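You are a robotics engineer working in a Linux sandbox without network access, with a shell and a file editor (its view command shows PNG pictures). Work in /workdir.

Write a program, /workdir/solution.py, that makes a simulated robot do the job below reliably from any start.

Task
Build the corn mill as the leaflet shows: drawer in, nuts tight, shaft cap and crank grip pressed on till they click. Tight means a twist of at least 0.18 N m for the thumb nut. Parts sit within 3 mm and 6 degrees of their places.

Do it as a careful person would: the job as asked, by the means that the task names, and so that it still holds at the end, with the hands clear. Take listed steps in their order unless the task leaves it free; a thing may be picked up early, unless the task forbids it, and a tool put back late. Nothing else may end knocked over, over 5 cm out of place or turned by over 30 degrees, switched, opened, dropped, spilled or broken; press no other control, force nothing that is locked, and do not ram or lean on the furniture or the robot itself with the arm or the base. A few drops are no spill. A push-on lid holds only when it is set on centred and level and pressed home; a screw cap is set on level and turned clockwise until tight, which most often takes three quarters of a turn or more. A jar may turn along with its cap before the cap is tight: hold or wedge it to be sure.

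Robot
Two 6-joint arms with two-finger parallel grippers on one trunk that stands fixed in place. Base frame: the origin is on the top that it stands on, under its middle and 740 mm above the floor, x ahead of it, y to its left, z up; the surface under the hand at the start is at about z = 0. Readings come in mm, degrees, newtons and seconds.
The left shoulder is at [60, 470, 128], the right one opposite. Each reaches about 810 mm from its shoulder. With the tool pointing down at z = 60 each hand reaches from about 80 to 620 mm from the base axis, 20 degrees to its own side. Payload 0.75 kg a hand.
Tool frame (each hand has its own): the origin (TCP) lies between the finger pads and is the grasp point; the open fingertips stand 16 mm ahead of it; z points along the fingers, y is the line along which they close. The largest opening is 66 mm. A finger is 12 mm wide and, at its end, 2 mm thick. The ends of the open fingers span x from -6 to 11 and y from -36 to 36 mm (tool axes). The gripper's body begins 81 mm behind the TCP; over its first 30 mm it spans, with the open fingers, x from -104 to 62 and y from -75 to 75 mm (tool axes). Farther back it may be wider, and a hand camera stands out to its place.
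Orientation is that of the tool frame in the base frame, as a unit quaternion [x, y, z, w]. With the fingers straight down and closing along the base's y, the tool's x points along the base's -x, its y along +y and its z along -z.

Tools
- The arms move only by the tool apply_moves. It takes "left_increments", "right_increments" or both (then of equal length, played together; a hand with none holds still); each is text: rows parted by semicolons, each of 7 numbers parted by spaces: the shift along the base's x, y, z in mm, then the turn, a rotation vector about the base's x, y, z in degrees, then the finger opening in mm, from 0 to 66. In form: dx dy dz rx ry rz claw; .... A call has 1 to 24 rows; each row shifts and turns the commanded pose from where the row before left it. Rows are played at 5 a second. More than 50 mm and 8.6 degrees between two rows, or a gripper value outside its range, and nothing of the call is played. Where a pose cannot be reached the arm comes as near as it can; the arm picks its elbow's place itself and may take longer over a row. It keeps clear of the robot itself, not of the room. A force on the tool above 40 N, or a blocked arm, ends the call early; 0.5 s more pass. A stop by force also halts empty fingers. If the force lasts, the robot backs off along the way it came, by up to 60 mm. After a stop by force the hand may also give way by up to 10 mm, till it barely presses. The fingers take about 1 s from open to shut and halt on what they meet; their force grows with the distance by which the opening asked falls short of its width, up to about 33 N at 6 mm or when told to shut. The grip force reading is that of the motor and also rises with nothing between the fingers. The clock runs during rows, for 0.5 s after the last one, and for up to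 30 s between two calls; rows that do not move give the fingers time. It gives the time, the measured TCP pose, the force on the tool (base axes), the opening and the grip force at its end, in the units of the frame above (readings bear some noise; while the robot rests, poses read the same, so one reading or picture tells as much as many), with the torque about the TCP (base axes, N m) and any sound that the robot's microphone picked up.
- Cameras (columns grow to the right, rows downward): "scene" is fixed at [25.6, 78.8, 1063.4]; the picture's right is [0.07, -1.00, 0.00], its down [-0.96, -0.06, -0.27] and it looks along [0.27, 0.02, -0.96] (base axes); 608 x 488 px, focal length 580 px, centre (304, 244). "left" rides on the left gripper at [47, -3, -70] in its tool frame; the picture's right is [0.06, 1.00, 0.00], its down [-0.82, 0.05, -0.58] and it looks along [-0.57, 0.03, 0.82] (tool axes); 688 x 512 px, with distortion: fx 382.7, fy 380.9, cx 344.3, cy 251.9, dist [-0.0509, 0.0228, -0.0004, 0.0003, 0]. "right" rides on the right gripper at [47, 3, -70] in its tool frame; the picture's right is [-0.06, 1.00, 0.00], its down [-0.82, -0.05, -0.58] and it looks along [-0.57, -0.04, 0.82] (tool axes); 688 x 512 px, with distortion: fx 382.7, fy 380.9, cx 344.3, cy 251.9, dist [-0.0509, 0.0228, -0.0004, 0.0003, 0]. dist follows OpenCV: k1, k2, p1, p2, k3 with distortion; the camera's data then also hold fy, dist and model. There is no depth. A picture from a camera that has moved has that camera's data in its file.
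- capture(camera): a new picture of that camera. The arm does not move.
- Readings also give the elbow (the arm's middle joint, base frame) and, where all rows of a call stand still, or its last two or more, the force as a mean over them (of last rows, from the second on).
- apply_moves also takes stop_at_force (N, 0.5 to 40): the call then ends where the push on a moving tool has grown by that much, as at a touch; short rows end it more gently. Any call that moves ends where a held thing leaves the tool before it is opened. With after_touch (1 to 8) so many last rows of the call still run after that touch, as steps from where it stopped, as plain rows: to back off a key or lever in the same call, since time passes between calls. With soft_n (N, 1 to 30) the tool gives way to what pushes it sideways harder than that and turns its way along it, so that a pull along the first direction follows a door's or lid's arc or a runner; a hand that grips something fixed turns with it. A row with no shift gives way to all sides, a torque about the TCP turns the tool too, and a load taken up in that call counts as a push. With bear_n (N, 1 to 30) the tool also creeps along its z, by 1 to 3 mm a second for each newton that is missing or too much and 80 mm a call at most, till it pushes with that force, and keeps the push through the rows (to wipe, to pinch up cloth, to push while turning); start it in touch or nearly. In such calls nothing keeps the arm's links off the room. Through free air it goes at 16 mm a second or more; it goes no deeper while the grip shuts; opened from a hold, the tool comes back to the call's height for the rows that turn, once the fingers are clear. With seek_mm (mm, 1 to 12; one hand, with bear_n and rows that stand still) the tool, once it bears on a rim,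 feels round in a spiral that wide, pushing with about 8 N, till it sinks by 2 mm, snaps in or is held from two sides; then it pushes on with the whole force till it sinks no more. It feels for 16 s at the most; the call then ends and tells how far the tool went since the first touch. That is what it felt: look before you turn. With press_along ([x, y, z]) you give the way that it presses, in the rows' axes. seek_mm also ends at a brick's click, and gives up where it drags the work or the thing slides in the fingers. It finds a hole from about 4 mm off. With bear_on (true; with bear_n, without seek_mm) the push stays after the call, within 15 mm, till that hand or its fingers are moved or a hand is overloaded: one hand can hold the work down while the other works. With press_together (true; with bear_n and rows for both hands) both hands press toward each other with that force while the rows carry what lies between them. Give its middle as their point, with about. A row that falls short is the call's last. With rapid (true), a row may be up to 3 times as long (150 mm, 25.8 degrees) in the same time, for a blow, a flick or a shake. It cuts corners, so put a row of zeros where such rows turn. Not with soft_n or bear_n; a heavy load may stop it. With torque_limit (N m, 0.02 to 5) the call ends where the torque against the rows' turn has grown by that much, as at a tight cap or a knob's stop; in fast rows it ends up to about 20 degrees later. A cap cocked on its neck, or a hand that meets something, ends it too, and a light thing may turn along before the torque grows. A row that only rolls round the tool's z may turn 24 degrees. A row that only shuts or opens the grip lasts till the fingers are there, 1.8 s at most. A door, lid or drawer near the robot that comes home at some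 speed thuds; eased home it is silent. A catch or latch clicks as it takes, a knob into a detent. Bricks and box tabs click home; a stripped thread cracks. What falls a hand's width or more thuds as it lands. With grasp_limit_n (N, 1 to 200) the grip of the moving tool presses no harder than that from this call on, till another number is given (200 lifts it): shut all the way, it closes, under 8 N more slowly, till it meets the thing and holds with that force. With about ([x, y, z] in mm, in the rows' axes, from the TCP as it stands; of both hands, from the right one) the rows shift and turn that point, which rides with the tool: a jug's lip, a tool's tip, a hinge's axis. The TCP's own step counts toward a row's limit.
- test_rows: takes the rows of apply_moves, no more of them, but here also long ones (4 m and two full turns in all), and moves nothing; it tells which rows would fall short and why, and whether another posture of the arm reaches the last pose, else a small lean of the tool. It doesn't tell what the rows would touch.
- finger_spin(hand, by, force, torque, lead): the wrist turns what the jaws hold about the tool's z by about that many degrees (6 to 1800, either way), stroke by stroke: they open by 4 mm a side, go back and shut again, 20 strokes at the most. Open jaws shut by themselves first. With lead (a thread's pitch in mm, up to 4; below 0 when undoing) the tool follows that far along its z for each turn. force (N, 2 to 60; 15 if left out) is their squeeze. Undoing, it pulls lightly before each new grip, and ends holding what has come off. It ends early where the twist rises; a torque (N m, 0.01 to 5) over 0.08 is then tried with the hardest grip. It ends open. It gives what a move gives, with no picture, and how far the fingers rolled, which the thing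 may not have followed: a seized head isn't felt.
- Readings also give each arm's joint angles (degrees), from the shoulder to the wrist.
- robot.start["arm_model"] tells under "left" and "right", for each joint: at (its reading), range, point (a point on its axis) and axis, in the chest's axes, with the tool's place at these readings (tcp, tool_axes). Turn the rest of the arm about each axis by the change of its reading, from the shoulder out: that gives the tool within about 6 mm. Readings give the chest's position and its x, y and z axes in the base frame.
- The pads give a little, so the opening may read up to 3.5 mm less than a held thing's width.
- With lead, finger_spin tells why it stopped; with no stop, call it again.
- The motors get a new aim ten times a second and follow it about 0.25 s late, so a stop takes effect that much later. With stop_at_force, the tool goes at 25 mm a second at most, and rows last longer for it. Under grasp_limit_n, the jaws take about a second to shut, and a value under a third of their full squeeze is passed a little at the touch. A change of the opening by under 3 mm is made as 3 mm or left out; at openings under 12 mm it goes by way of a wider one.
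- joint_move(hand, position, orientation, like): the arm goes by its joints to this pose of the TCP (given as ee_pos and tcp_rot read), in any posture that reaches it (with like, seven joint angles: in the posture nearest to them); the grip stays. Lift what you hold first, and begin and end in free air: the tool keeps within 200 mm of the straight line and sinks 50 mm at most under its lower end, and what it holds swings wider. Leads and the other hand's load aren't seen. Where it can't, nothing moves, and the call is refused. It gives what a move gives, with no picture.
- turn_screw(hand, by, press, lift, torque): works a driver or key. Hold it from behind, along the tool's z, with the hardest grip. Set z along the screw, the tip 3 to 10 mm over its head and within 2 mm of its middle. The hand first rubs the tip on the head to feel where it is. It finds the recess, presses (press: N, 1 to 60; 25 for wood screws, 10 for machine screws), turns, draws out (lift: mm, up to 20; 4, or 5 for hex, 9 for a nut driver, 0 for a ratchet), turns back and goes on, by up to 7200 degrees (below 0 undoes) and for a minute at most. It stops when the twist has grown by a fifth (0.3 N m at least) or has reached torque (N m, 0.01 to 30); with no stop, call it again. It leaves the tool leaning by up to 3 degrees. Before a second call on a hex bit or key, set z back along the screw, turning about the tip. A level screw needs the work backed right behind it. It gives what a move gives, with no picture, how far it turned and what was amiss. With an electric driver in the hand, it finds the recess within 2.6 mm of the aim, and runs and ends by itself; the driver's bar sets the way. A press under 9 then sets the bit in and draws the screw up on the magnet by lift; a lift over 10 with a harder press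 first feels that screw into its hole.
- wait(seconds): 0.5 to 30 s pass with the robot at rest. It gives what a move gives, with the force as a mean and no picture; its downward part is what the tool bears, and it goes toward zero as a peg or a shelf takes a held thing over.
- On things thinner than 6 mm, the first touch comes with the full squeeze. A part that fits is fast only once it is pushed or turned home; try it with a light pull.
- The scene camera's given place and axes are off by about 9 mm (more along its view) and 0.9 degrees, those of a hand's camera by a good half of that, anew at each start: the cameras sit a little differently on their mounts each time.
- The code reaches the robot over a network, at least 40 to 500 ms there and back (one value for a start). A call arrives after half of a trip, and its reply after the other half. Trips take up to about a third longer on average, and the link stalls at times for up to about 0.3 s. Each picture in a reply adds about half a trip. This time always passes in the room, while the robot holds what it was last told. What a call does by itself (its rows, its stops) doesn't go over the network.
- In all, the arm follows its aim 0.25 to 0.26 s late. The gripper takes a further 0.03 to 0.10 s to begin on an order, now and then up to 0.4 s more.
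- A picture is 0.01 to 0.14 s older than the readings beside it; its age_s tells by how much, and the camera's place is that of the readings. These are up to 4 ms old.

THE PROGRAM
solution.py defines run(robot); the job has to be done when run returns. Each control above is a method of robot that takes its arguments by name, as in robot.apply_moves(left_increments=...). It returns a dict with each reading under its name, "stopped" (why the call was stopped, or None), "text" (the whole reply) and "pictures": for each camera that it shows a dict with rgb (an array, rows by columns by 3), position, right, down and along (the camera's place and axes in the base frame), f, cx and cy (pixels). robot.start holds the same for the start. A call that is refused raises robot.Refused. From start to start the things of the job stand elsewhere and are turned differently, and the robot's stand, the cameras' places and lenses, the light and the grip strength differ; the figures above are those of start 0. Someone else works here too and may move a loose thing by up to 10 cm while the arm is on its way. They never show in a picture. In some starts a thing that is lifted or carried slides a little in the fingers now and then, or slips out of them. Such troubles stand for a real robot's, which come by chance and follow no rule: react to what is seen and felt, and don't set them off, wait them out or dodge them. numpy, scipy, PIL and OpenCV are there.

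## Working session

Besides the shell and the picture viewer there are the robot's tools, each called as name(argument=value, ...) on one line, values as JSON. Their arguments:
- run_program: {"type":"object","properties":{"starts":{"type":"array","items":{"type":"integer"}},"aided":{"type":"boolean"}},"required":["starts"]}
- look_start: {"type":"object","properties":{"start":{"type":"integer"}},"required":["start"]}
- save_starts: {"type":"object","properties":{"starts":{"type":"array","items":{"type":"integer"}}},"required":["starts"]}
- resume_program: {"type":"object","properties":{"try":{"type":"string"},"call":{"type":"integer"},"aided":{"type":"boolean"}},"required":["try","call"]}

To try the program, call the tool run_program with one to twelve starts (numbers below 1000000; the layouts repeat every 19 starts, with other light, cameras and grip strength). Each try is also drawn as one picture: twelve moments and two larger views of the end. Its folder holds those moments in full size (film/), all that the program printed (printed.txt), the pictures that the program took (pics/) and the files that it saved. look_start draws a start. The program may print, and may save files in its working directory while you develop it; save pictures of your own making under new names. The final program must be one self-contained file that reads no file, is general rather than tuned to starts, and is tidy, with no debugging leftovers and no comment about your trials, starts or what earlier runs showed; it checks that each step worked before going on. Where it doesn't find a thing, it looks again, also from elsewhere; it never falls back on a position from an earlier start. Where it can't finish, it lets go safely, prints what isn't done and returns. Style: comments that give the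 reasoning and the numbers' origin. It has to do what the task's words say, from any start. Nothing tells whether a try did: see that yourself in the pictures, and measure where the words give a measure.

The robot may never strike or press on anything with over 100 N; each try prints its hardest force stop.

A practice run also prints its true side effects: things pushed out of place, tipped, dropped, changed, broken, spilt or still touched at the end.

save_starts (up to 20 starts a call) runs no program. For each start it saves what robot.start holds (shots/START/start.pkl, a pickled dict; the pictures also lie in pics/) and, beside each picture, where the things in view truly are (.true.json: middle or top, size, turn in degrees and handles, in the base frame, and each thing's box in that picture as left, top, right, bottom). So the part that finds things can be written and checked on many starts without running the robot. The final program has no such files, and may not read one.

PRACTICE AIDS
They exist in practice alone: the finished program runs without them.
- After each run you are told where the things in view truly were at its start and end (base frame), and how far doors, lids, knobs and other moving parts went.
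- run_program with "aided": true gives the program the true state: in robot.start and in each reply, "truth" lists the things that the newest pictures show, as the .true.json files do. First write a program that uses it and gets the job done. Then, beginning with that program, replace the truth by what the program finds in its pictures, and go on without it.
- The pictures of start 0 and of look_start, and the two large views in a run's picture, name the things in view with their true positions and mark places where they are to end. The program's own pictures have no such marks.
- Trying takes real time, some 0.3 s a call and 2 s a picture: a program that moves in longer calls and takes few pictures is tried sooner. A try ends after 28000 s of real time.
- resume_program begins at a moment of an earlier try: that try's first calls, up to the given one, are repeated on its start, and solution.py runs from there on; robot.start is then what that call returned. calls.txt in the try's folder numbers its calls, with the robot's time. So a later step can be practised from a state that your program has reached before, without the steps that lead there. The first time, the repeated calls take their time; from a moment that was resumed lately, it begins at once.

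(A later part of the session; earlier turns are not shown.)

```bash
cd /workdir && cat src/40_parts.py src/50_arm.py src/55_room.py
```

```text
# ------------------------------------------------------------------------------------ the mill's parts

ROD, ROD_TOP, PIN_TOP, DECK = 58.1, 184.0, 104.0, 75.5
DECK_SHAPE = Shape([box(-73, 73, -67, 67, 66, DECK, crease=0.3),
                    Lathe([(30, DECK), (30, 83.5, 0.5), (25.3, 83.5, 0.5), (25.3, DECK, -1)], weight=0.5)])
BODY = Shape([
    DECK_SHAPE,
    box(-78, 78, -65, 73, 2, 13.5, bevel=3, foot=0.3, weight=0.6),
    box(-69.7, -53.3, -65, 65, 12.5, 67, crease=0.5, weight=0.6),
    box(53.3, 69.7, -65, 65, 12.5, 67, crease=0.5, weight=0.6),
    box(-54, 54, 53, 65, 12.5, 67, weight=0),
    Lathe([(3.8, 73, -1), (3.8, PIN_TOP - 2), (2.3, PIN_TOP), (0, PIN_TOP)], weight=0.5),
    Line([(-69.7, 65, 13.5), (69.7, 65, 13.5)], (0, 1, 0), 0.5),
    *(Line([(s * 53.3, -65, 13.5), (s * 69.7, -65, 13.5)], (0, -1, 0), 0.5) for s in (-1, 1)),
    *(Line([(s * 69.7, -65, 13.5), (s * 69.7, 65, 13.5)], (s, 0, 0), 0.5) for s in (-1, 1)),
    *(Lathe([(3.8, DECK), (3.8, ROD_TOP - 2), (2.6, ROD_TOP), (0, ROD_TOP)], pose(at=(s * ROD, 0, 0))) for s in (-1, 1))])


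def tube(radius, bore, height):
    return Lathe([(bore, 0, -1), (radius, 0), (radius, height, 0.5), (bore, height, 0.7), (bore, 0, -1)])


def pointing(at, yaw, lean=0.0, toward=None):
    """A tool pose with the fingers down and the camera looking along the bearing yaw. The
    fingertips are then swung out by lean, toward that bearing unless another is given."""
    out = heading(yaw if toward is None else toward)
    return pose(turn(lean * np.cross(out, UP)) @ turn([0, 0, yaw]) @ np.diag([-1.0, 1.0, -1.0]), at)


def pinch(at, yaw, lean=0.0, toward=None):
    """The tool pose that has the middle of the fingertips' ends at a point."""
    return pointing(at, yaw, lean, toward) @ pose(at=(-3.5, 0, -16))


def round_holds(tips, step=15, leans=(0, 12, 24)):
    """Ways to take a turned part, with the fingertips `tips` above its foot. A leaning hand
    turns about a point 6 mm up the pads, so that they stay on the part."""
    return [pinch((0, 0, tips + 6), yaw, lean) @ pose(at=(0, 0, 6)) for lean in leans for yaw in range(0, 360, step)]


class Kind:
    """What is known of a part: its shape (origin at its foot, as it stands in the mill), the room
    that it takes (blocks: x, y, half length, half width, corner radius, top), the width at
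    which it is held, the tool poses that hold it, and the turn after which it is the same again."""

    def __init__(self, name, shape, blocks, width=0.0, holds=(), period=360.0):
        self.name, self.shape, self.width, self.holds, self.period = name, shape, width, holds, period
        self.blocks = np.array(blocks, float).reshape(-1, 6)
        self.height, self.round = self.blocks[:, 5].max(), period < 20


def turned(name, solid, width, holds, period=15.0):
    return Kind(name, Shape([solid]), [(0, 0, 0, 0, *solid.rz.max(axis=0))], width, holds, period)


MILL = Kind("mill body", BODY, [(0, 4, 75, 66, 3, 13.5), (0, 0, 72, 66, 1, DECK), (0, 0, 0, 0, 30, 83.5),
                                (0, 0, 0, 0, 3.8, PIN_TOP), (ROD, 0, 0, 0, 3.8, ROD_TOP), (-ROD, 0, 0, 0, 3.8, ROD_TOP)])
DRAWER = Kind("drawer", Shape([
    box(-51, 51, -48, 70.5, 0, 49, bevel=1.2, crease=0.2, foot=0.6),
    Line([(-47, -44, 49), (47, -44, 49), (47, 66.5, 49), (-47, 66.5, 49), (-47, -44, 49)], weight=0.5),
    Lathe([(4.5, 0), (4.5, 9, -1), (11, 11), (11, 19, 0.3), (8, 22), (0, 22)], pose(turn([90, 0, 0]), (0, -48, 25)))]),
    [(0, 11, 50, 58, 1, 49), (0, -59, 0, 0, 11, 36)], 4.0,
    [pinch((side * 23, -46, 25), 90 + side * 90) for side in (-1, 1)])
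SPRING = turned("spring", Lathe([(5.1, 0, -1), (6.9, 0), (7.9, 1), (7.9, 13), (6.9, 14), (5.1, 13, 0.7), (5.1, 0, -1)]),
                15.8, round_holds(5))
SHAFT = Kind("burr shaft", Shape([Lathe([(0, 0), (15, 0), (8.4, 27, 0.5), (4.75, 27, -1), (4.75, 100.7), (3.9, 100.7, -1),
                                         (3.9, 115), (2.8, 115, -1), (2.8, 124.5), (1.8, 126), (0, 126)])]),
             [(0, 0, 0, 0, 15, 27), (0, 0, 0, 0, 4.8, 126)], 7.2, round_holds(102.5), 15.0)
RING = turned("ring burr", tube(23.8, 16, 40), 47.6, round_holds(31))
HOPPER = Kind("hopper", Shape([Lathe([(24.1, 0, -1), (27.4, 0), (27.4, 32, -1), (43.2, 59), (43.2, 64, 0.3), (40.4, 64, 0.5),
                                      (40.4, 60, -1), (24.1, 34, 0.5), (24.1, 0, -1)])]),
              [(0, 0, 0, 0, 43.2, 64)], 4.5,
              [pinch(heading(side) * 32.5 + 46 * UP, side + way, 27, side + 180) for side in range(0, 360, 15) for way in (-90, 90)], 15.0)
PILLAR = turned("pillar", tube(7.9, 5.2, 78), 15.8, round_holds(61))
BRIDGE = Kind("bridge", Shape([box(-72, 72, -12, 12, 0, 12, crease=0.3, foot=0.6), Line(circle(0, 0, 12, 5.7)),
                               Line(circle(ROD, 0, 12, 4.9)), Line(circle(-ROD, 0, 12, 4.9))]),
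              [(0, 0, 71, 11, 1, 12)], 24.0, [pinch((0, 0, 2.5), yaw) for yaw in (0, 180)], 180.0)
NUT = turned("thumb nut", tube(12.4, 4.1, 16), 25.0, [hold @ pose(at=(3.5, 0, 0)) for hold in round_holds(4)])
COLLAR = turned("collar", tube(16.7, 5.4, 22), 33.4, round_holds(8))
CRANK = Kind("crank", Shape([
    Lathe([(0, 0), (10.7, 0), (10.7, 16, 0.4), (0, 16)]), Line(circle(0, 0, 16, 4.46, 6)),
    Prism([(5, 6.7), (5, -6.7)] + [(81 + 6.7 * np.sin(a), -6.7 * np.cos(a)) for a in np.radians(range(0, 181, 30))],
          0, 8.4, bevel=0.8, foot=0.6),
    Lathe([(3.8, 8.4), (3.8, 23), (3.1, 24), (0, 24)], pose(at=(79.5, 0, 0)))]),
    [(0, 0, 0, 0, 10.7, 16), (43, 0, 38, 0, 6.7, 8.4), (79.5, 0, 0, 0, 3.8, 24)], 21.4,
    [pointing((0, 0, 19.5), yaw) for yaw in (0, 180)])
GRIP = turned("crank grip", Lathe([(0, 0), (10.9, 0), (10.9, 18, -1), (15, 22), (15, 32, 0.3), (9, 37), (0, 37)]),
              30.0, round_holds(19))
CAP = turned("shaft cap", Lathe([(0, 0), (8.9, 0), (8.9, 13.2), (5, 17), (0, 17)]), 17.8, round_holds(4.5))


TRAY = Kind("tray", None, [(0, 0, 132, 92, 18, 12)], period=180.0)
TRAY_FLOOR = 4.0
KIT = (DRAWER, SPRING, SHAFT, RING, HOPPER, PILLAR, PILLAR, BRIDGE, NUT, NUT, COLLAR, CRANK, GRIP, CAP)


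# ------------------------------------------------------------------------------------------- arms

JOINTS = [0, 1, 3, 4, 5, 6]    # the third of the seven readings belongs to no joint


class Trouble(Exception):
    """A step did not go as meant."""


class Chain:
    """An arm's kinematics, from the model that the robot gives at the start."""

    def __init__(self, start, hand):
        model = start["arm_model"][hand]
        chest = pose(np.array(start["chest axes"], float).T, start["chest position"])
        self.at, self.range = (np.array(model[k], float)[JOINTS] for k in ("at", "range"))
        self.points = carry(chest, np.array(model["point"])[JOINTS])
        self.axes = unit(np.array(model["axis"])[JOINTS] @ chest[:3, :3].T)
        u, _, v = np.linalg.svd(np.array(model["tool_axes"]).T)
        self.tool = chest @ pose(u @ v, model["tcp"])
        self.cross = np.array([np.cross(np.eye(3), a) for a in self.axes])

    def forward(self, q):
        """The tool's pose, how it moves with a degree of each joint, and where the joints are."""
        T, points, axes = np.eye(4), np.zeros((6, 3)), np.zeros((6, 3))
        for k, a in enumerate(np.radians(q - self.at)):
            points[k], axes[k] = T[:3, :3] @ self.points[k] + T[:3, 3], T[:3, :3] @ self.axes[k]
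            rot = np.eye(3) + np.sin(a) * self.cross[k] + (1 - np.cos(a)) * self.cross[k] @ self.cross[k]
            T = T @ pose(rot, self.points[k] - rot @ self.points[k])
        T = T @ self.tool
        return T, np.vstack([np.radians(np.cross(axes, T[:3, 3] - points).T), axes.T]), points

    def solve(self, goal, q):
        """The joint angles nearest to q that give this pose, or None."""
        for _ in range(40):
            T, slope, _ = self.forward(q)
            miss = gap(goal, T)
            if np.abs(miss).max() < 0.003:
                return wrap(q)
            step = np.linalg.solve(slope.T @ slope + 1e-4 * np.eye(6), slope.T @ miss)
            q = q + step * min(1.0, 15 / np.abs(step).max())
        return None


class Arm:
    """One arm. Its joints rest anywhere within a band of friction round their orders, so it keeps
    track of that band and orders each joint to the band's far side. `errors` holds what the
    pictures have told about the readings: six joint offsets and the camera's misplacement."""

    def __init__(self, robot, hand):
        self.robot, self.hand = robot, hand
        self.chain = Chain(robot.start, hand)
        self.shoulder = self.chain.points[1]
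        self.errors = np.zeros(12)
        self.mount = None                                         # the camera's pose in the tool frame
        self.held, self.hold = None, None                         # a thing, and its pose in the tool frame
        self.rest = None                                          # where that thing can be set down
        self.band = np.array([0.1, 0.7, 0.1, 0.15, 0.15, 0.1])    # half widths, degrees
        self.droop = np.zeros(6)                                  # the band's middle less the order
        self.snaps = 0                                            # how often something was heard to snap in
        self.take(robot.start)
        self.order, self.claw = self.q.copy(), min(self.width, 66.0)

    def take(self, reply):
        self.reply = reply
        self.snaps += any(word in str(reply.get("heard")) for word in ("snap", "click"))
        self.read = pose(Rotation.from_quat(reply[self.hand + "_tcp_rot"]).as_matrix(), reply[self.hand + "_ee_pos"])
        self.width = reply[self.hand + "_grip_width"]
        self.force = np.array(reply[self.hand + "_force"], float)
        # The TCP's place is read more finely than the joints, so it refines them.
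        q = np.array(reply[self.hand + "_joint angles"], float)[JOINTS]
        T, slope, _ = self.chain.forward(q)
        self.q = q + np.linalg.pinv(slope[:3]) @ (self.read[:3, 3] - T[:3, 3])
        return reply

    def truly(self, q):
        """Where the tool is when the joints read q."""
        return self.chain.forward(q + self.errors[:6])[0] @ nudged(np.eye(4), self.errors[6:])

    @property
    def tool(self):
        return self.truly(self.q)

    def range_to(self, point):
        return float(np.linalg.norm((point - self.shoulder)[:2]))

    def joints_for(self, goal, stretch=594.0):
        """The readings at which the tool has this pose, or None. The wrist, 200 mm behind the TCP,
        is kept within `stretch` of the shoulder; the straight arm would give 606 mm."""
        wrist = carry(goal, (0, 0, -200))
        if np.linalg.norm(wrist - self.shoulder) > stretch or self.range_to(wrist) < 110:
            return None
        # Start from an elbow-up posture that faces the goal.
        near = np.array([bearing(wrist - self.shoulder) * self.chain.axes[0, 2], 0, 80, 0, 80, 0.0])
        T, slope, _ = self.chain.forward(near)
        near[5] = gap(goal, T)[3:] @ slope[3:, 5]
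        q = self.chain.solve(goal @ inverse(nudged(np.eye(4), self.errors[6:])), near)
        if q is None:
            return None
        q = q - self.errors[:6]
        inside = np.all((q > self.chain.range[:, 0] + 4) & (q < self.chain.range[:, 1] - 4))
        return q if inside and q[4] > 15 else None

    def call(self, name, **arguments):
        return self.take(getattr(self.robot, name)(**arguments))

    def play(self, steps, claw=None, **options):
        """Play rows of six numbers each; tell why they were stopped, if they were."""
        self.claw = self.claw if claw is None else float(np.clip(claw, 0, 66))
        rows = [" ".join(f"{x:.3f}" for x in (*step, self.claw)) for step in steps]
        for k in range(0, len(rows), 24):
            reply = self.call("apply_moves", **{self.hand + "_increments": ";".join(rows[k:k + 24])}, **options)
            if reply["stopped"]:
                note("stopped", reply["stopped"], self.width, self.force)
                self.order = self.q.copy()
                if self.held is not None:
                    self.call("wait", seconds=1.0)    # time for the fingers to shut, if they are empty
                break
        if self.held is not None and self.claw == 0 and self.width < 0.8:
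            thing, self.held = self.held, None
            thing.place = self.tool @ self.hold
            thing.lose()
            raise Trouble(f"the {thing.kind.name} slipped out of the {self.hand} hand")
        return reply["stopped"]

    def between(self, a, b, shares):
        """Poses on the way from joints a to joints b. The TCP goes straight, and the tool turns as
        it would if all joints moved evenly, which keeps the wrist within its range."""
        first, last = (self.chain.forward(q)[0][:3, 3] for q in (a, b))
        return [pose(self.chain.forward(a + s * (b - a))[0][:3, :3], first + s * (last - first)) for s in shares]

    def steer(self, q, pace=45.0, learn=True, **options):
        """Go to where the joints read q, easing in and out, by `pace` mm a row at most."""
        way = np.where(np.abs(q - self.q) > 0.04, np.sign(q - self.q), 0)
        order = np.where(way != 0, q - self.droop + way * self.band, self.order)
        marks = self.between(self.order, order, np.linspace(0, 1, 9))
        steps = np.array([gap(b, a) for a, b in zip(marks, marks[1:])]).reshape(8, 2, 3)
        length, angle = 8 * np.linalg.norm(steps, axis=2).max(axis=0)
        s = np.linspace(0, 1, 2 + int(1.5 * max(length / pace, angle / 8.2)))
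        poses = self.between(self.order, order, s * s * (3 - 2 * s))
        before, self.order = self.q, order
        stopped = self.play([gap(b, a) for a, b in zip(poses, poses[1:])] + [np.zeros(6)], **options)
        if learn and not stopped:
            self.learn(before, way)
        return stopped

    def learn(self, before, way):
        lag = self.q - self.order
        moved = (self.q - before) * way > 0.05
        middle = np.where(moved, lag + way * self.band, np.clip(self.droop, lag - self.band, lag + self.band))
        # After a long move the load is a new one; after a short one half the miss is chance.
        self.droop = self.droop + (middle - self.droop) * (1.0 if np.abs(self.q - before).max() > 6 else 0.5)

    def move(self, goal, pace=45.0, **options):
        q = self.joints_for(goal, 601.0)
        if q is None:
            raise Trouble(f"the {self.hand} hand cannot reach {np.round(goal[:3, 3])}")
        return self.steer(q, pace, **options)

    def go(self, goal, pace=45.0, **options):
        """A move that has to run to its end."""
        stopped = self.move(goal, pace, **options)
        if stopped:
            raise Trouble(f"the {self.hand} hand was stopped: {stopped}")

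    def settle(self, goal, point=(0, 0, 16), within=0.6, tries=6):
        """Creep up to a pose till a point of the tool frame is that near its place, sideways."""
        for _ in range(tries):
            miss = carry(goal, point) - carry(self.tool, point)
            if np.hypot(*miss[:2]) < within and abs(miss[2]) < 1 + within and np.abs(gap(goal, self.tool)[3:]).max() < 0.4 + within / 2:
                break
            self.go(goal, 20)

    def advance(self, goal, way, step, give, press=False, learn=True):
        """Go on to a pose in short steps along `way`; with `press`, till something bears against
        the hand. Tell how far short of the pose it came. The arm gives by about 1 mm a newton,
        so it is taken as held up once it lags by `give` mm."""
        lead = left = (goal - self.tool)[:3, 3] @ way
        while True:
            lead, droop = max(lead - step, -give - 3 if press else min(-1.0, lead - 2)), self.droop
            self.go(shifted(goal, -lead * way), 14, learn=learn)
            left = (goal - self.tool)[:3, 3] @ way
            if left - lead > 2:
                self.droop = droop
            if left - lead > give or left < (-3 if press else 1) or lead <= -give - 3:
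                return left

    def relax(self):
        """Stop pushing: order the joints to where they are."""
        poses = self.between(self.order, self.q - self.droop, (0, 0.5, 1))
        self.order = self.q - self.droop
        self.play([gap(b, a) for a, b in zip(poses, poses[1:])])

    def roll(self, angle, step=23.5, **options):
        """Turn the hand about its own axis, by the last joint alone."""
        rows = max(1, int(np.ceil(abs(angle) / step)))
        axis = self.chain.forward(self.order)[1][3:, 5]
        self.order = self.order + np.r_[np.zeros(5), angle]
        return self.play([np.r_[0, 0, 0, axis * angle / rows]] * rows + [np.zeros(6)], **options)

    def grip(self, claw):
        self.play([np.zeros(6)], claw)
        return self.width


# -------------------------------------------------------------------------------------- clearance

# Blocks are rows of x, y, yaw, half length, half width, corner radius and top.
MAST = [(0, 0, 0, 0, 0, 52, 70), (0, 0, 0, 0, 0, 34, 130), (-35, 0, 0, 0, 0, 30, 240), (-80, 0, 0, 0, 0, 30, 700)]


class Thing:
    """One real part or tray: where it was last seen, and whether it sits in the mill."""

    def __init__(self, kind, place=None):
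        self.kind, self.place = kind, place
        self.seat = None       # its pose in the mill, once it is on it
        self.haunt = None      # once it is lost, a block within which it will be

    @property
    def fitted(self):
        return self.seat is not None

    def lose(self, top=0.0):
        far = 100 + np.linalg.norm(skin(self.kind)[:, :2], axis=1).max()
        self.haunt = np.array([*self.at[:2], 0, 0, 0, far, max(top, self.kind.height + 4)])
        self.place = self.seat = None

    @property
    def at(self):
        return self.place[:3, 3]

    def seen_as(self):
        return self.kind.shape.at(self.place)

    def blocks(self, place=None):
        place = self.place if place is None else place
        b = self.kind.blocks
        if place is None:
            return np.array([(0, 0, 0, 0, 0, 999, self.kind.height + 4) if self.haunt is None else self.haunt])
        if lean_of(place) > 20:
            # Lying, it is covered by discs.
            p = carry(place, skin(self.kind))
            return np.c_[p[:, :2], np.zeros((len(p), 3)), np.full(len(p), 4.0), p[:, 2]]
        p = carry(place, np.c_[b[:, :2], b[:, 5]])
        return np.c_[p[:, :2], np.full(len(b), yaw_of(place)), b[:, 2:5], p[:, 2]]


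@functools.lru_cache(None)
def skin(kind):
    """Points round a part's blocks, at its foot and at their tops."""
    out = []
    for x, y, a, b, r, top in kind.blocks:
        us, vs = (np.linspace(-h, h, 1 + int(np.ceil(h / 6))) for h in (a, b))
        edge = [(u, v) for u in us for v in vs if abs(u) == a or abs(v) == b]
        ring = circle(0, 0, 0, r, max(4, int(r / 1.5)))[:-1, :2]
        flat = (np.array(edge)[:, None] + ring).reshape(-1, 2) + (x, y)
        out += [np.c_[flat, np.full(len(flat), z)] for z in (0, top)]
    return np.vstack(out)


@functools.lru_cache(None)
def hand_skin(width):
    """Points on the underside of a hand (tool frame): the wedge-shaped fingers, the rail that
    they run on, the housing beyond it and the camera before it."""
    def sheet(x0, x1, y, z):
        return [(u, v, z) for u in np.linspace(x0, x1, 1 + int((x1 - x0) / 9)) for v in np.linspace(-y, y, 1 + int(y / 4.5))]
    points = sheet(-35, 30, 76, -81) + sheet(-105, -35, 30, -81) + sheet(36, 63, 16, -58)
    for up in (0, 5, 10, 17, 25, 35, 45, 55, 70, 85):
        for x in np.linspace(max(-2 - 0.37 * up, -30), min(9 + 0.22 * up, 25), 3 + up // 15):
            points += [(x, side * (width / 2 + y), 16 - up) for side in (-1, 1) for y in (0, min(2 + 0.44 * up, 38))]
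    return np.array(points)


def rooms(points, blocks):
    """How far each point stays clear of the blocks (below 0: it lies in one)."""
    d = points[..., None, :2] - blocks[:, :2]
    c, s = np.cos(np.radians(blocks[:, 2])), np.sin(np.radians(blocks[:, 2]))
    u = np.abs(d[..., 0] * c + d[..., 1] * s) - blocks[:, 3]
    v = np.abs(d[..., 1] * c - d[..., 0] * s) - blocks[:, 4]
    beside = np.hypot(np.maximum(u, 0), np.maximum(v, 0)) + np.minimum(np.maximum(u, v), 0) - blocks[:, 5]
    return np.maximum(beside, points[..., None, 2] - blocks[:, 6]).min(axis=-1, initial=np.inf)


def room(points, blocks):
    return float(rooms(points, blocks).min())


def table_room(points, blocks):
    """The same along the table, whatever the heights."""
    return rooms(points * (1, 1, 0) - 999 * UP, blocks)


def grid(xs, ys):
    return np.array([(x, y, 0.0) for x in xs for y in ys])


def arm_room(arm, q, blocks):
    """The same for the wrist and the forearm, taken as 45 mm thick round their middle line."""
    T, _, joints = arm.chain.forward(q + arm.errors[:6])
    line = np.vstack([np.linspace(joints[2], joints[4], 12), np.linspace(joints[4], carry(T, (0, 0, -130)), 4)])
    return room(line, blocks) - 45
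```

```bash
cd /workdir && cat src/60_survey.py src/70_bench.py src/72_look.py
```

```text
# ------------------------------------------------------------------------------------ calibration

# How far the readings may be off: the six joints (degrees), then the camera's place on the hand.
ERROR_DOUBT = np.array([1.5, 0.8, 1.0, 4.0, 2.0, 3.5, 1.5, 1.0, 1.5, 0.5, 0.5, 0.6])
# What is left of a hand's pose error once those are known (play and flex), mm and degrees.
LEFT_OVER = np.array([0.4, 0.4, 0.4, 0.1, 0.1, 0.1])


def lever(arm):
    """How a step of a rigid thing at one point shows at another, `arm` away."""
    M = np.eye(6)
    M[:3, 3:] = -np.radians(np.cross(np.eye(3), arm))
    return M


class Mark:
    """A thing that stands still on a level top, at a known height, and serves as a landmark."""

    def __init__(self, place, height=0.0):
        self.place, self.height = place, height


class Survey:
    """Finds the arms' reading errors together with the landmarks' places: a landmark has to come
    out level, on the table and at one place from wherever either hand sees it."""

    def __init__(self, arms):
        self.arms, self.marks, self.sightings = list(arms), [], []
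        self.doubt = np.diag(np.tile(ERROR_DOUBT, 2) ** 2)

    def slope(self, arm, q, point):
        """How something seen at a point moves with that arm's errors."""
        T, joints, _ = arm.chain.forward(q + arm.errors[:6])
        return lever(point - T[:3, 3]) @ np.c_[joints, np.kron(np.eye(2), T[:3, :3])]

    def unsure(self, arm, point):
        """The covariance of the pose that this arm's camera would now give for a thing at point."""
        k = 12 * self.arms.index(arm)
        slope, move = self.slope(arm, arm.q, point), lever(point - arm.tool[:3, 3])
        return slope @ self.doubt[k:k + 12, k:k + 12] @ slope.T + move @ np.diag(LEFT_OVER ** 2) @ move.T

    def add(self, view, mark, found):
        if mark not in self.marks:
            self.marks.append(mark)
        move = lever(found.place[:3, 3] - view.tool[:3, 3])
        weight = np.linalg.inv(np.linalg.inv(found.known + 1e-6 * np.eye(6)) + move @ np.diag(LEFT_OVER ** 2) @ move.T)
        self.sightings.append((view.arm, view.q, inverse(view.tool) @ found.place, weight, mark))
        for _ in range(3):
            self.improve()

    def improve(self):
        size = 24 + 6 * len(self.marks)
        prior = np.r_[np.tile(ERROR_DOUBT, 2), np.tile([300, 300, 0.3, 0.08, 0.08, 300], len(self.marks))] ** -2.0
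        now = np.concatenate([a.errors for a in self.arms] + [
            np.r_[0, 0, m.place[2, 3] - m.height, swing(UP, m.place[:3, 2])] for m in self.marks])
        normal, pull = np.diag(prior), prior * now
        for arm, q, relative, weight, mark in self.sightings:
            seen = arm.truly(q) @ relative
            miss, slope = gap(seen, mark.place), np.zeros((6, size))
            a, m = 12 * self.arms.index(arm), 24 + 6 * self.marks.index(mark)
            slope[:, a:a + 12], slope[:, m:m + 6] = self.slope(arm, q, seen[:3, 3]), -np.eye(6)
            # A sighting that fits much worse than it should counts for less.
            weight = weight / max(1.0, np.sqrt(miss @ weight @ miss) / 4)
            normal += slope.T @ weight @ slope
            pull += slope.T @ weight @ miss
        self.doubt = np.linalg.inv(normal)
        step = -self.doubt @ pull
        for k, arm in enumerate(self.arms):
            arm.errors = arm.errors + step[12 * k:12 * k + 12]
        for k, mark in enumerate(self.marks):
            mark.place = nudged(mark.place, step[24 + 6 * k:30 + 6 * k])


def snap(arm):
    """A picture from a hand's camera, placed by that arm's corrected pose."""
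    picture = arm.robot.capture(camera=arm.hand)["pictures"][arm.hand]
    if arm.mount is None:
        arm.mount = find_mount(arm, picture)
    view = View(picture, arm.tool @ arm.mount)
    view.arm, view.q, view.tool = arm, arm.q, arm.tool
    hide_fingers(view, view.tool, arm.width)
    return view


def find_mount(arm, picture):
    """The camera's place on the hand, from where it sees the fingers. It is given least well
    along its view, so that depth is searched."""
    given = inverse(arm.read) @ View(picture).place
    view, shape = View(picture, given), fingers(arm.width)
    tries = [slide(view, shape, pose(at=given[:3, 2] * depth), 12, blur=2) for depth in range(-18, 19, 4)]
    found = fit([view], shape, np.eye(4), [6, 6, 6, 0.3, 0.3, 0.3], start=max(tries, key=lambda t: t[1])[0])
    return inverse(found.place) @ given


def lock_on(view, shape, core, guess, doubt, reach, behind=(), good=0.7):
    """Fit a big shape whose pose is known only roughly: first its core is slid over the picture,
    under a few leans, since the camera itself may lean by some degrees more than is read."""
    best = Fit(guess)
    for lean in ((0, 0), (4, 0), (-4, 0), (0, 4), (0, -4)):
        leaned = nudged(guess, np.r_[0, 0, 0, lean, 0], guess[:3, 3] + DECK * UP)
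        start = slide(view, core, leaned, reach, behind, (-6, 0, 6), 2)[0]
        found = fit([view], shape, guess, doubt, behind, (12, 10, 8, 5, 3, 2), start, 7)
        best = max(best, found, key=lambda f: f.share)
        if best.share > good:
            break
    return fit([view], shape, guess, doubt, behind, (3, 2), best.place)


# ------------------------------------------------------------------------------- getting about

def drawn_back(tool, rise):
    """A pose `rise` higher, to which the fingers slide along their pads."""
    along = UP - tool[:3, 1] * tool[2, 1]
    return shifted(tool, along * rise / along[2])


def raised(arm, tool, height):
    """That pose at no less than this height, drawn in or out as far as the arm's reach demands."""
    if height <= tool[2, 3]:
        return tool
    inward = unit((arm.shoulder - tool[:3, 3]) * (1, 1, 0))
    for back in (0, 10, 20, 30, 45, 60, -20, -40, -70):
        up = shifted(tool, (height - tool[2, 3]) * UP + back * inward)
        if arm.joints_for(up) is not None:
            return up
    return None


class Bench:
    """The two arms and all that stands between them."""

    def __init__(self, robot):
        self.robot = robot
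        self.arms = self.left, self.right = Arm(robot, "left"), Arm(robot, "right")
        self.mill = Thing(MILL)
        self.trays = [Thing(TRAY), Thing(TRAY)]    # right, left
        self.parts = [Thing(kind) for kind in KIT]

    def blocks(self, *without):
        """All that is in the way, but for some things and what the hands hold."""
        rows = [MAST] + [[(*arm.shoulder[:2], 0, 0, 0, 105, 40), (*arm.shoulder[:2], 0, 0, 0, 70, 170)] for arm in self.arms]
        tray = self.trays[1].place
        if tray is not None:
            # The leaflet stands just behind the drawer's tray and leans back.
            back = heading(wrap(yaw_of(tray), 180))
            rows.append([(*(tray[:3, 3] + (212 + 0.25 * z) * back)[:2], bearing(back), 50, 230, 0, z + 60) for z in range(0, 300, 60)])
        without += (self.left.held, self.right.held)
        return np.vstack(rows + [t.blocks() for t in [self.mill] + self.trays + self.parts if t not in without])

    def floor(self, points):
        """The height of what things stand on there."""
        trays = np.vstack([np.zeros((0, 7))] + [t.blocks() for t in self.trays if t.place is not None])
        return TRAY_FLOOR * (table_room(points, trays) < -3)

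    @staticmethod
    def clear(arm, tool, width, blocks, load=None):
        """How much room a hand at this pose would have; far below 0 if it is out of reach."""
        q = arm.joints_for(tool, 597.0)
        if q is None:
            return -999.0
        points = carry(tool, hand_skin(round(width)) if load is None else np.vstack([hand_skin(round(width)), load]))
        near = blocks[np.hypot(*(blocks[:, :2] - tool[:2, 3]).T) < 190 + blocks[:, 3:6].sum(axis=1)]
        return min(room(points, near), arm_room(arm, q, blocks))

    def route(self, arm, goal, width):
        """Poses that lead up, over and down to the goal, as low and straight as leaves a finger's
        width of room. Where there is not that much, the roomiest way is taken."""
        start, blocks = arm.tool, self.blocks()
        load = None if arm.held is None else carry(arm.hold, skin(arm.held.kind))

        def room_along(stops, least):
            space = 12.0
            for ends in zip(stops, stops[1:]):
                a, b = (arm.q if T is start else arm.joints_for(T, 601.0) for T in ends)
                if a is None or b is None:
                    return -999.0
                count = 3 + int(max(np.linalg.norm(gap(*ends)[:3]) / 20, abs(a[5] - b[5]) / 14))
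                for T in arm.between(a + arm.errors[:6], b + arm.errors[:6], np.linspace(0, 1, count)[1:-1]):
                    lowest = carry(T, [(0, 0, 16)] if load is None else load)[:, 2].min()
                    space = min(space, lowest, self.clear(arm, T, width, blocks, load))
                    if space <= least:
                        return space
            return space

        best = (1.0, None)
        for swerve in (0, -110, 110):
            for height in np.arange(min(start[2, 3], goal[2, 3]), 400, 16):
                stops = [raised(arm, T, height) for T in (start, goal)]
                if any(T is None for T in stops):
                    continue
                if swerve:
                    ends = [arm.q if T is start else arm.joints_for(T, 601.0) for T in stops]
                    middle = arm.between(*(q + arm.errors[:6] for q in ends), [0.5])[0]
                    stops.insert(1, shifted(middle, swerve * unit((middle[:3, 3] - arm.shoulder) * (1, 1, 0))))
                space = room_along(stops, best[0])
                if space > best[0]:
                    best = (space, stops)
                if space >= 12:
                    return stops
        return best[1]

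    def rise(self, arm):
        """Go straight up till the hand, and what it holds, is clear of everything."""
        blocks = self.blocks()
        load = None if arm.held is None else carry(arm.hold, skin(arm.held.kind))
        stops = [T for T in (shifted(arm.tool, z * UP) for z in range(0, 170, 6)) if arm.joints_for(T, 597.0) is not None]
        free = next((T for T in stops if self.clear(arm, T, arm.width, blocks, load) > 3), None)
        if free is not None and free[2, 3] > arm.tool[2, 3] + 1:
            arm.go(shifted(free, 4 * UP), 20, learn=False)

    def travel(self, arm, goal, claw=None):
        self.rise(arm)
        stops = None if arm.joints_for(goal, 601.0) is None else self.route(arm, goal, max(arm.width, claw or 0))
        if stops is None:
            raise Trouble(f"the {arm.hand} hand has no free way to {np.round(goal[:3, 3])}")
        pace = 45 if arm.held is None else 32
        if np.abs(gap(stops[0], arm.tool)).max() > 4:
            arm.go(stops[0], pace)
        for stop in stops[1:]:
            if np.abs(gap(stop, goal)).max() > 4:
                arm.go(stop, pace, claw=claw)
        arm.go(goal, pace, claw=claw)

    def clear_for(self, arm):
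        """Take the other hand out of this one's way, to its own side."""
        other = self.right if arm is self.left else self.left
        side = np.sign(other.shoulder[1])
        if other.tool[1, 3] * side < 310 or other.tool[2, 3] < 190:
            self.travel(other, pointing((250, 350 * side, 270), -30 * side))


# ---------------------------------------------------------------------------------------- looking

def doubt_at(place, pivot, along, about):
    """The covariance of a pose that may be off along and about the axes of `pivot`."""
    M = lever(place[:3, 3] - pivot[:3, 3]) @ np.kron(np.eye(2), pivot[:3, :3])
    return M @ np.diag(np.r_[along, about] ** 2.0) @ M.T


def levelled(place, z=None):
    return upright(*place[:2, 3], place[2, 3] if z is None else z, yaw_of(place))


class Lookout(Bench):
    """Measures things that are about where they are expected."""

    def __init__(self, robot):
        super().__init__(robot)
        self.survey, self.mark = Survey(self.arms), None

    def view_of(self, arm, point, side=0.0, drop=200.0):
        """A pose, `drop` above a point, from which the hand's camera shows it just below the
        fingertips, or farther up between them where the arm cannot get that near."""
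        out, blocks = bearing(point - arm.shoulder) + side, self.blocks()
        for back in (0, 20, 40, 70, 100, 140, -40, -80):
            for lean in (0, 12, 24):
                tool = pointing(point + drop * UP - (0.43 * drop + back + 3.5 * lean) * heading(out), out, lean)
                if arm.joints_for(tool) is not None and self.clear(arm, tool, 66, blocks) > 15:
                    return tool
        return None

    def look_at(self, arm, point, side=0.0, drop=200.0):
        """A picture of a point, or None if the hand cannot get to see it from that side."""
        tool = self.view_of(arm, point, side, drop)
        if tool is None:
            return None
        self.clear_for(arm)
        self.rise(arm)
        if self.route(arm, tool, 66) is None:
            return None
        self.travel(arm, tool, 66 if arm.held is None else None)
        return snap(arm)

    def screens(self, view, *without):
        """The shapes that may hide something in this picture."""
        held = view.arm.held
        things = [t for t in [self.mill] + self.parts if (t.fitted or t is self.mill) and t.place is not None and t not in without]
        shapes = [t.seen_as() for t in things if np.linalg.norm((t.at - view.eye)[:2]) < 400]
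        return shapes + ([] if held is None or held in without else [held.kind.shape.at(view.tool @ view.arm.hold)])

    def put_mill(self, place):
        for part in self.parts:
            if part.seat is not None:
                part.place = place @ part.seat
        self.mill.place = place

    def lose_mill(self):
        self.mill.lose(max([ROD_TOP] + [part.blocks()[:, 6].max() for part in self.parts if part.fitted]))

    def mill_shapes(self):
        """The body, and its deck alone, each with the parts on it as things that merely hide."""
        fitted = [part.kind.shape.at(part.seat, 0.0) for part in self.parts if part.fitted]
        return Shape([BODY] + fitted), Shape([DECK_SHAPE] + fitted)

    def sight_mill(self, view, loose=False):
        """Measure the mill's body in a picture, which also teaches the arm its reading errors.
        Tell whether it was there, or None if the picture could not show enough of it."""
        guess, (body, deck) = self.mill.place if self.mark is None else self.mark.place, self.mill_shapes()
        behind = self.screens(view, self.mill, *(part for part in self.parts if part.fitted))
        if len(view.outline(body, guess, behind, 4.0)[0]) < 45:
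            return None
        doubt = 4 * self.survey.unsure(view.arm, guess[:3, 3]) + np.diag([1.5, 1.5, 0.5, 0.2, 0.2, 1.0]) ** 2
        found = Fit(guess) if loose else fit([view], body, guess, doubt, behind, (8, 5, 3, 2))
        if found.share < 0.6:
            found = lock_on(view, body, deck, guess, doubt + np.diag([30, 30, 0, 0, 0, 10]) ** 2, 45, behind)
        note("mill", found.share, found.count, gap(found.place, guess), view=view, items=[(body, found.place, behind)])
        if found.share < 0.55 or found.count < 25:
            return False
        off = gap(found.place, guess)
        if self.mark is None or off @ np.linalg.solve(doubt, off) > 12:
            self.mark = Mark(levelled(found.place, 0.0))    # it stands somewhere new
        self.survey.add(view, self.mark, found)
        # The picture moves with the arm's corrected pose. The mill is then taken just as this
        # picture shows it, which leaves the arm's play out of the moves that follow.
        self.put_mill(view.arm.tool @ inverse(view.tool) @ found.place)
        view.tool, view.place = view.arm.tool, view.arm.tool @ view.arm.mount
        return True

    def mill_picture(self, arm):
        """A picture from where the hand is, in which the mill is measured anew if it shows."""
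        view = snap(arm)
        if self.sight_mill(view) is False:
            self.lose_mill()
            raise Trouble("the mill is not where it was")
        return view

    def study_mill(self, arm, sides, loose=False):
        """Measure the mill from several sides; tell in how many pictures it was found."""
        seen = 0
        for side in sides:
            view = self.look_at(arm, self.mill.at + 60 * UP, side, 215)
            seen += view is not None and bool(self.sight_mill(view, loose and not seen))
        return seen

    def sight(self, view, thing, reach=14.0):
        """Measure a loose thing that is about where it was seen last."""
        guess, shape = thing.place, thing.kind.shape
        behind = self.screens(view, thing)
        start = slide(view, shape, guess, reach, behind, (0,) if thing.kind.round else (-5, 0, 5))[0]
        doubt = self.survey.unsure(view.arm, guess[:3, 3]) + np.diag([reach, reach, 0.5, 0.3, 0.3, 6.0]) ** 2
        found = fit([view], shape, guess, doubt, behind, (6, 4, 3, 2), start, size_doubt=0.01)
        note("sight " + thing.kind.name, found.share, found.count, gap(found.place, guess), view=view, items=[(shape, found.place, behind)])
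        if found.share < 0.35 or found.count < 12:
            return False
        spin = 0 if thing.kind.round else gap(found.place, guess)[5]
        thing.place = pose(turn(spin * UP) @ guess[:3, :3], found.place[:3, 3])
        return True

    def sight_held(self, view):
        """Measure how the held thing lies between the fingers."""
        arm = view.arm
        shape, guess = arm.held.kind.shape, view.tool @ arm.hold
        pads, behind = view.tool @ pose(at=(3, 0, 10)), self.screens(view, arm.held)
        doubt = doubt_at(guess, pads, (1.5, 0.7, 1.0), (1.0, 1.5, 1.0))
        found = fit([view], shape, guess, doubt, behind, (8, 5, 3, 2, 2), size_doubt=0.01)
        if found.share < 0.55:
            # It may have slid or swung in the grip.
            doubt = doubt_at(guess, pads, (5.0, 1.0, 6.0), (2.0, 10.0, 3.0))
            for angle in (0, -6, 6, -14, 14):
                swung = nudged(guess, np.r_[0, 0, 0, angle * pads[:3, 1]], pads[:3, 3])
                start = slide(view, shape, swung, 10, behind)[0]
                other = fit([view], shape, guess, doubt, behind, (8, 5, 3, 2, 2), start, size_doubt=0.01)
                if other.share > found.share + 0.12:
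                    found = other
        note("held " + arm.held.kind.name, found.share, found.count, arm.width, gap(inverse(view.tool) @ found.place, arm.hold), view=view, items=[(shape, found.place, behind)])
        if found.share < 0.3:
            raise Trouble(f"the {arm.held.kind.name} is not seen between the fingers")
        arm.hold = inverse(view.tool) @ found.place

    def sight_fitted(self, view, thing):
        """Where a part is that has just been let go on the mill, or None if it is not seen."""
        guess, behind, shape = thing.place, self.screens(view, thing), thing.kind.shape
        doubt = np.diag([1.0, 1.0, 6.0, 2.0, 2.0, 3.0]) ** 2
        tries = [fit([view], shape, guess, doubt, behind, (5, 3, 2), shifted(guess, z * UP), size_doubt=0.01) for z in (0, 4, 8, 13, 19)]
        found = max(tries, key=lambda f: f.share - 0.008 * abs(f.place[2, 3] - guess[2, 3]))
        note("fitted " + thing.kind.name, found.share, found.count, gap(found.place, guess), view=view, items=[(shape, found.place, behind)])
        return found.place if found.share > 0.3 and found.count > 8 else None
```

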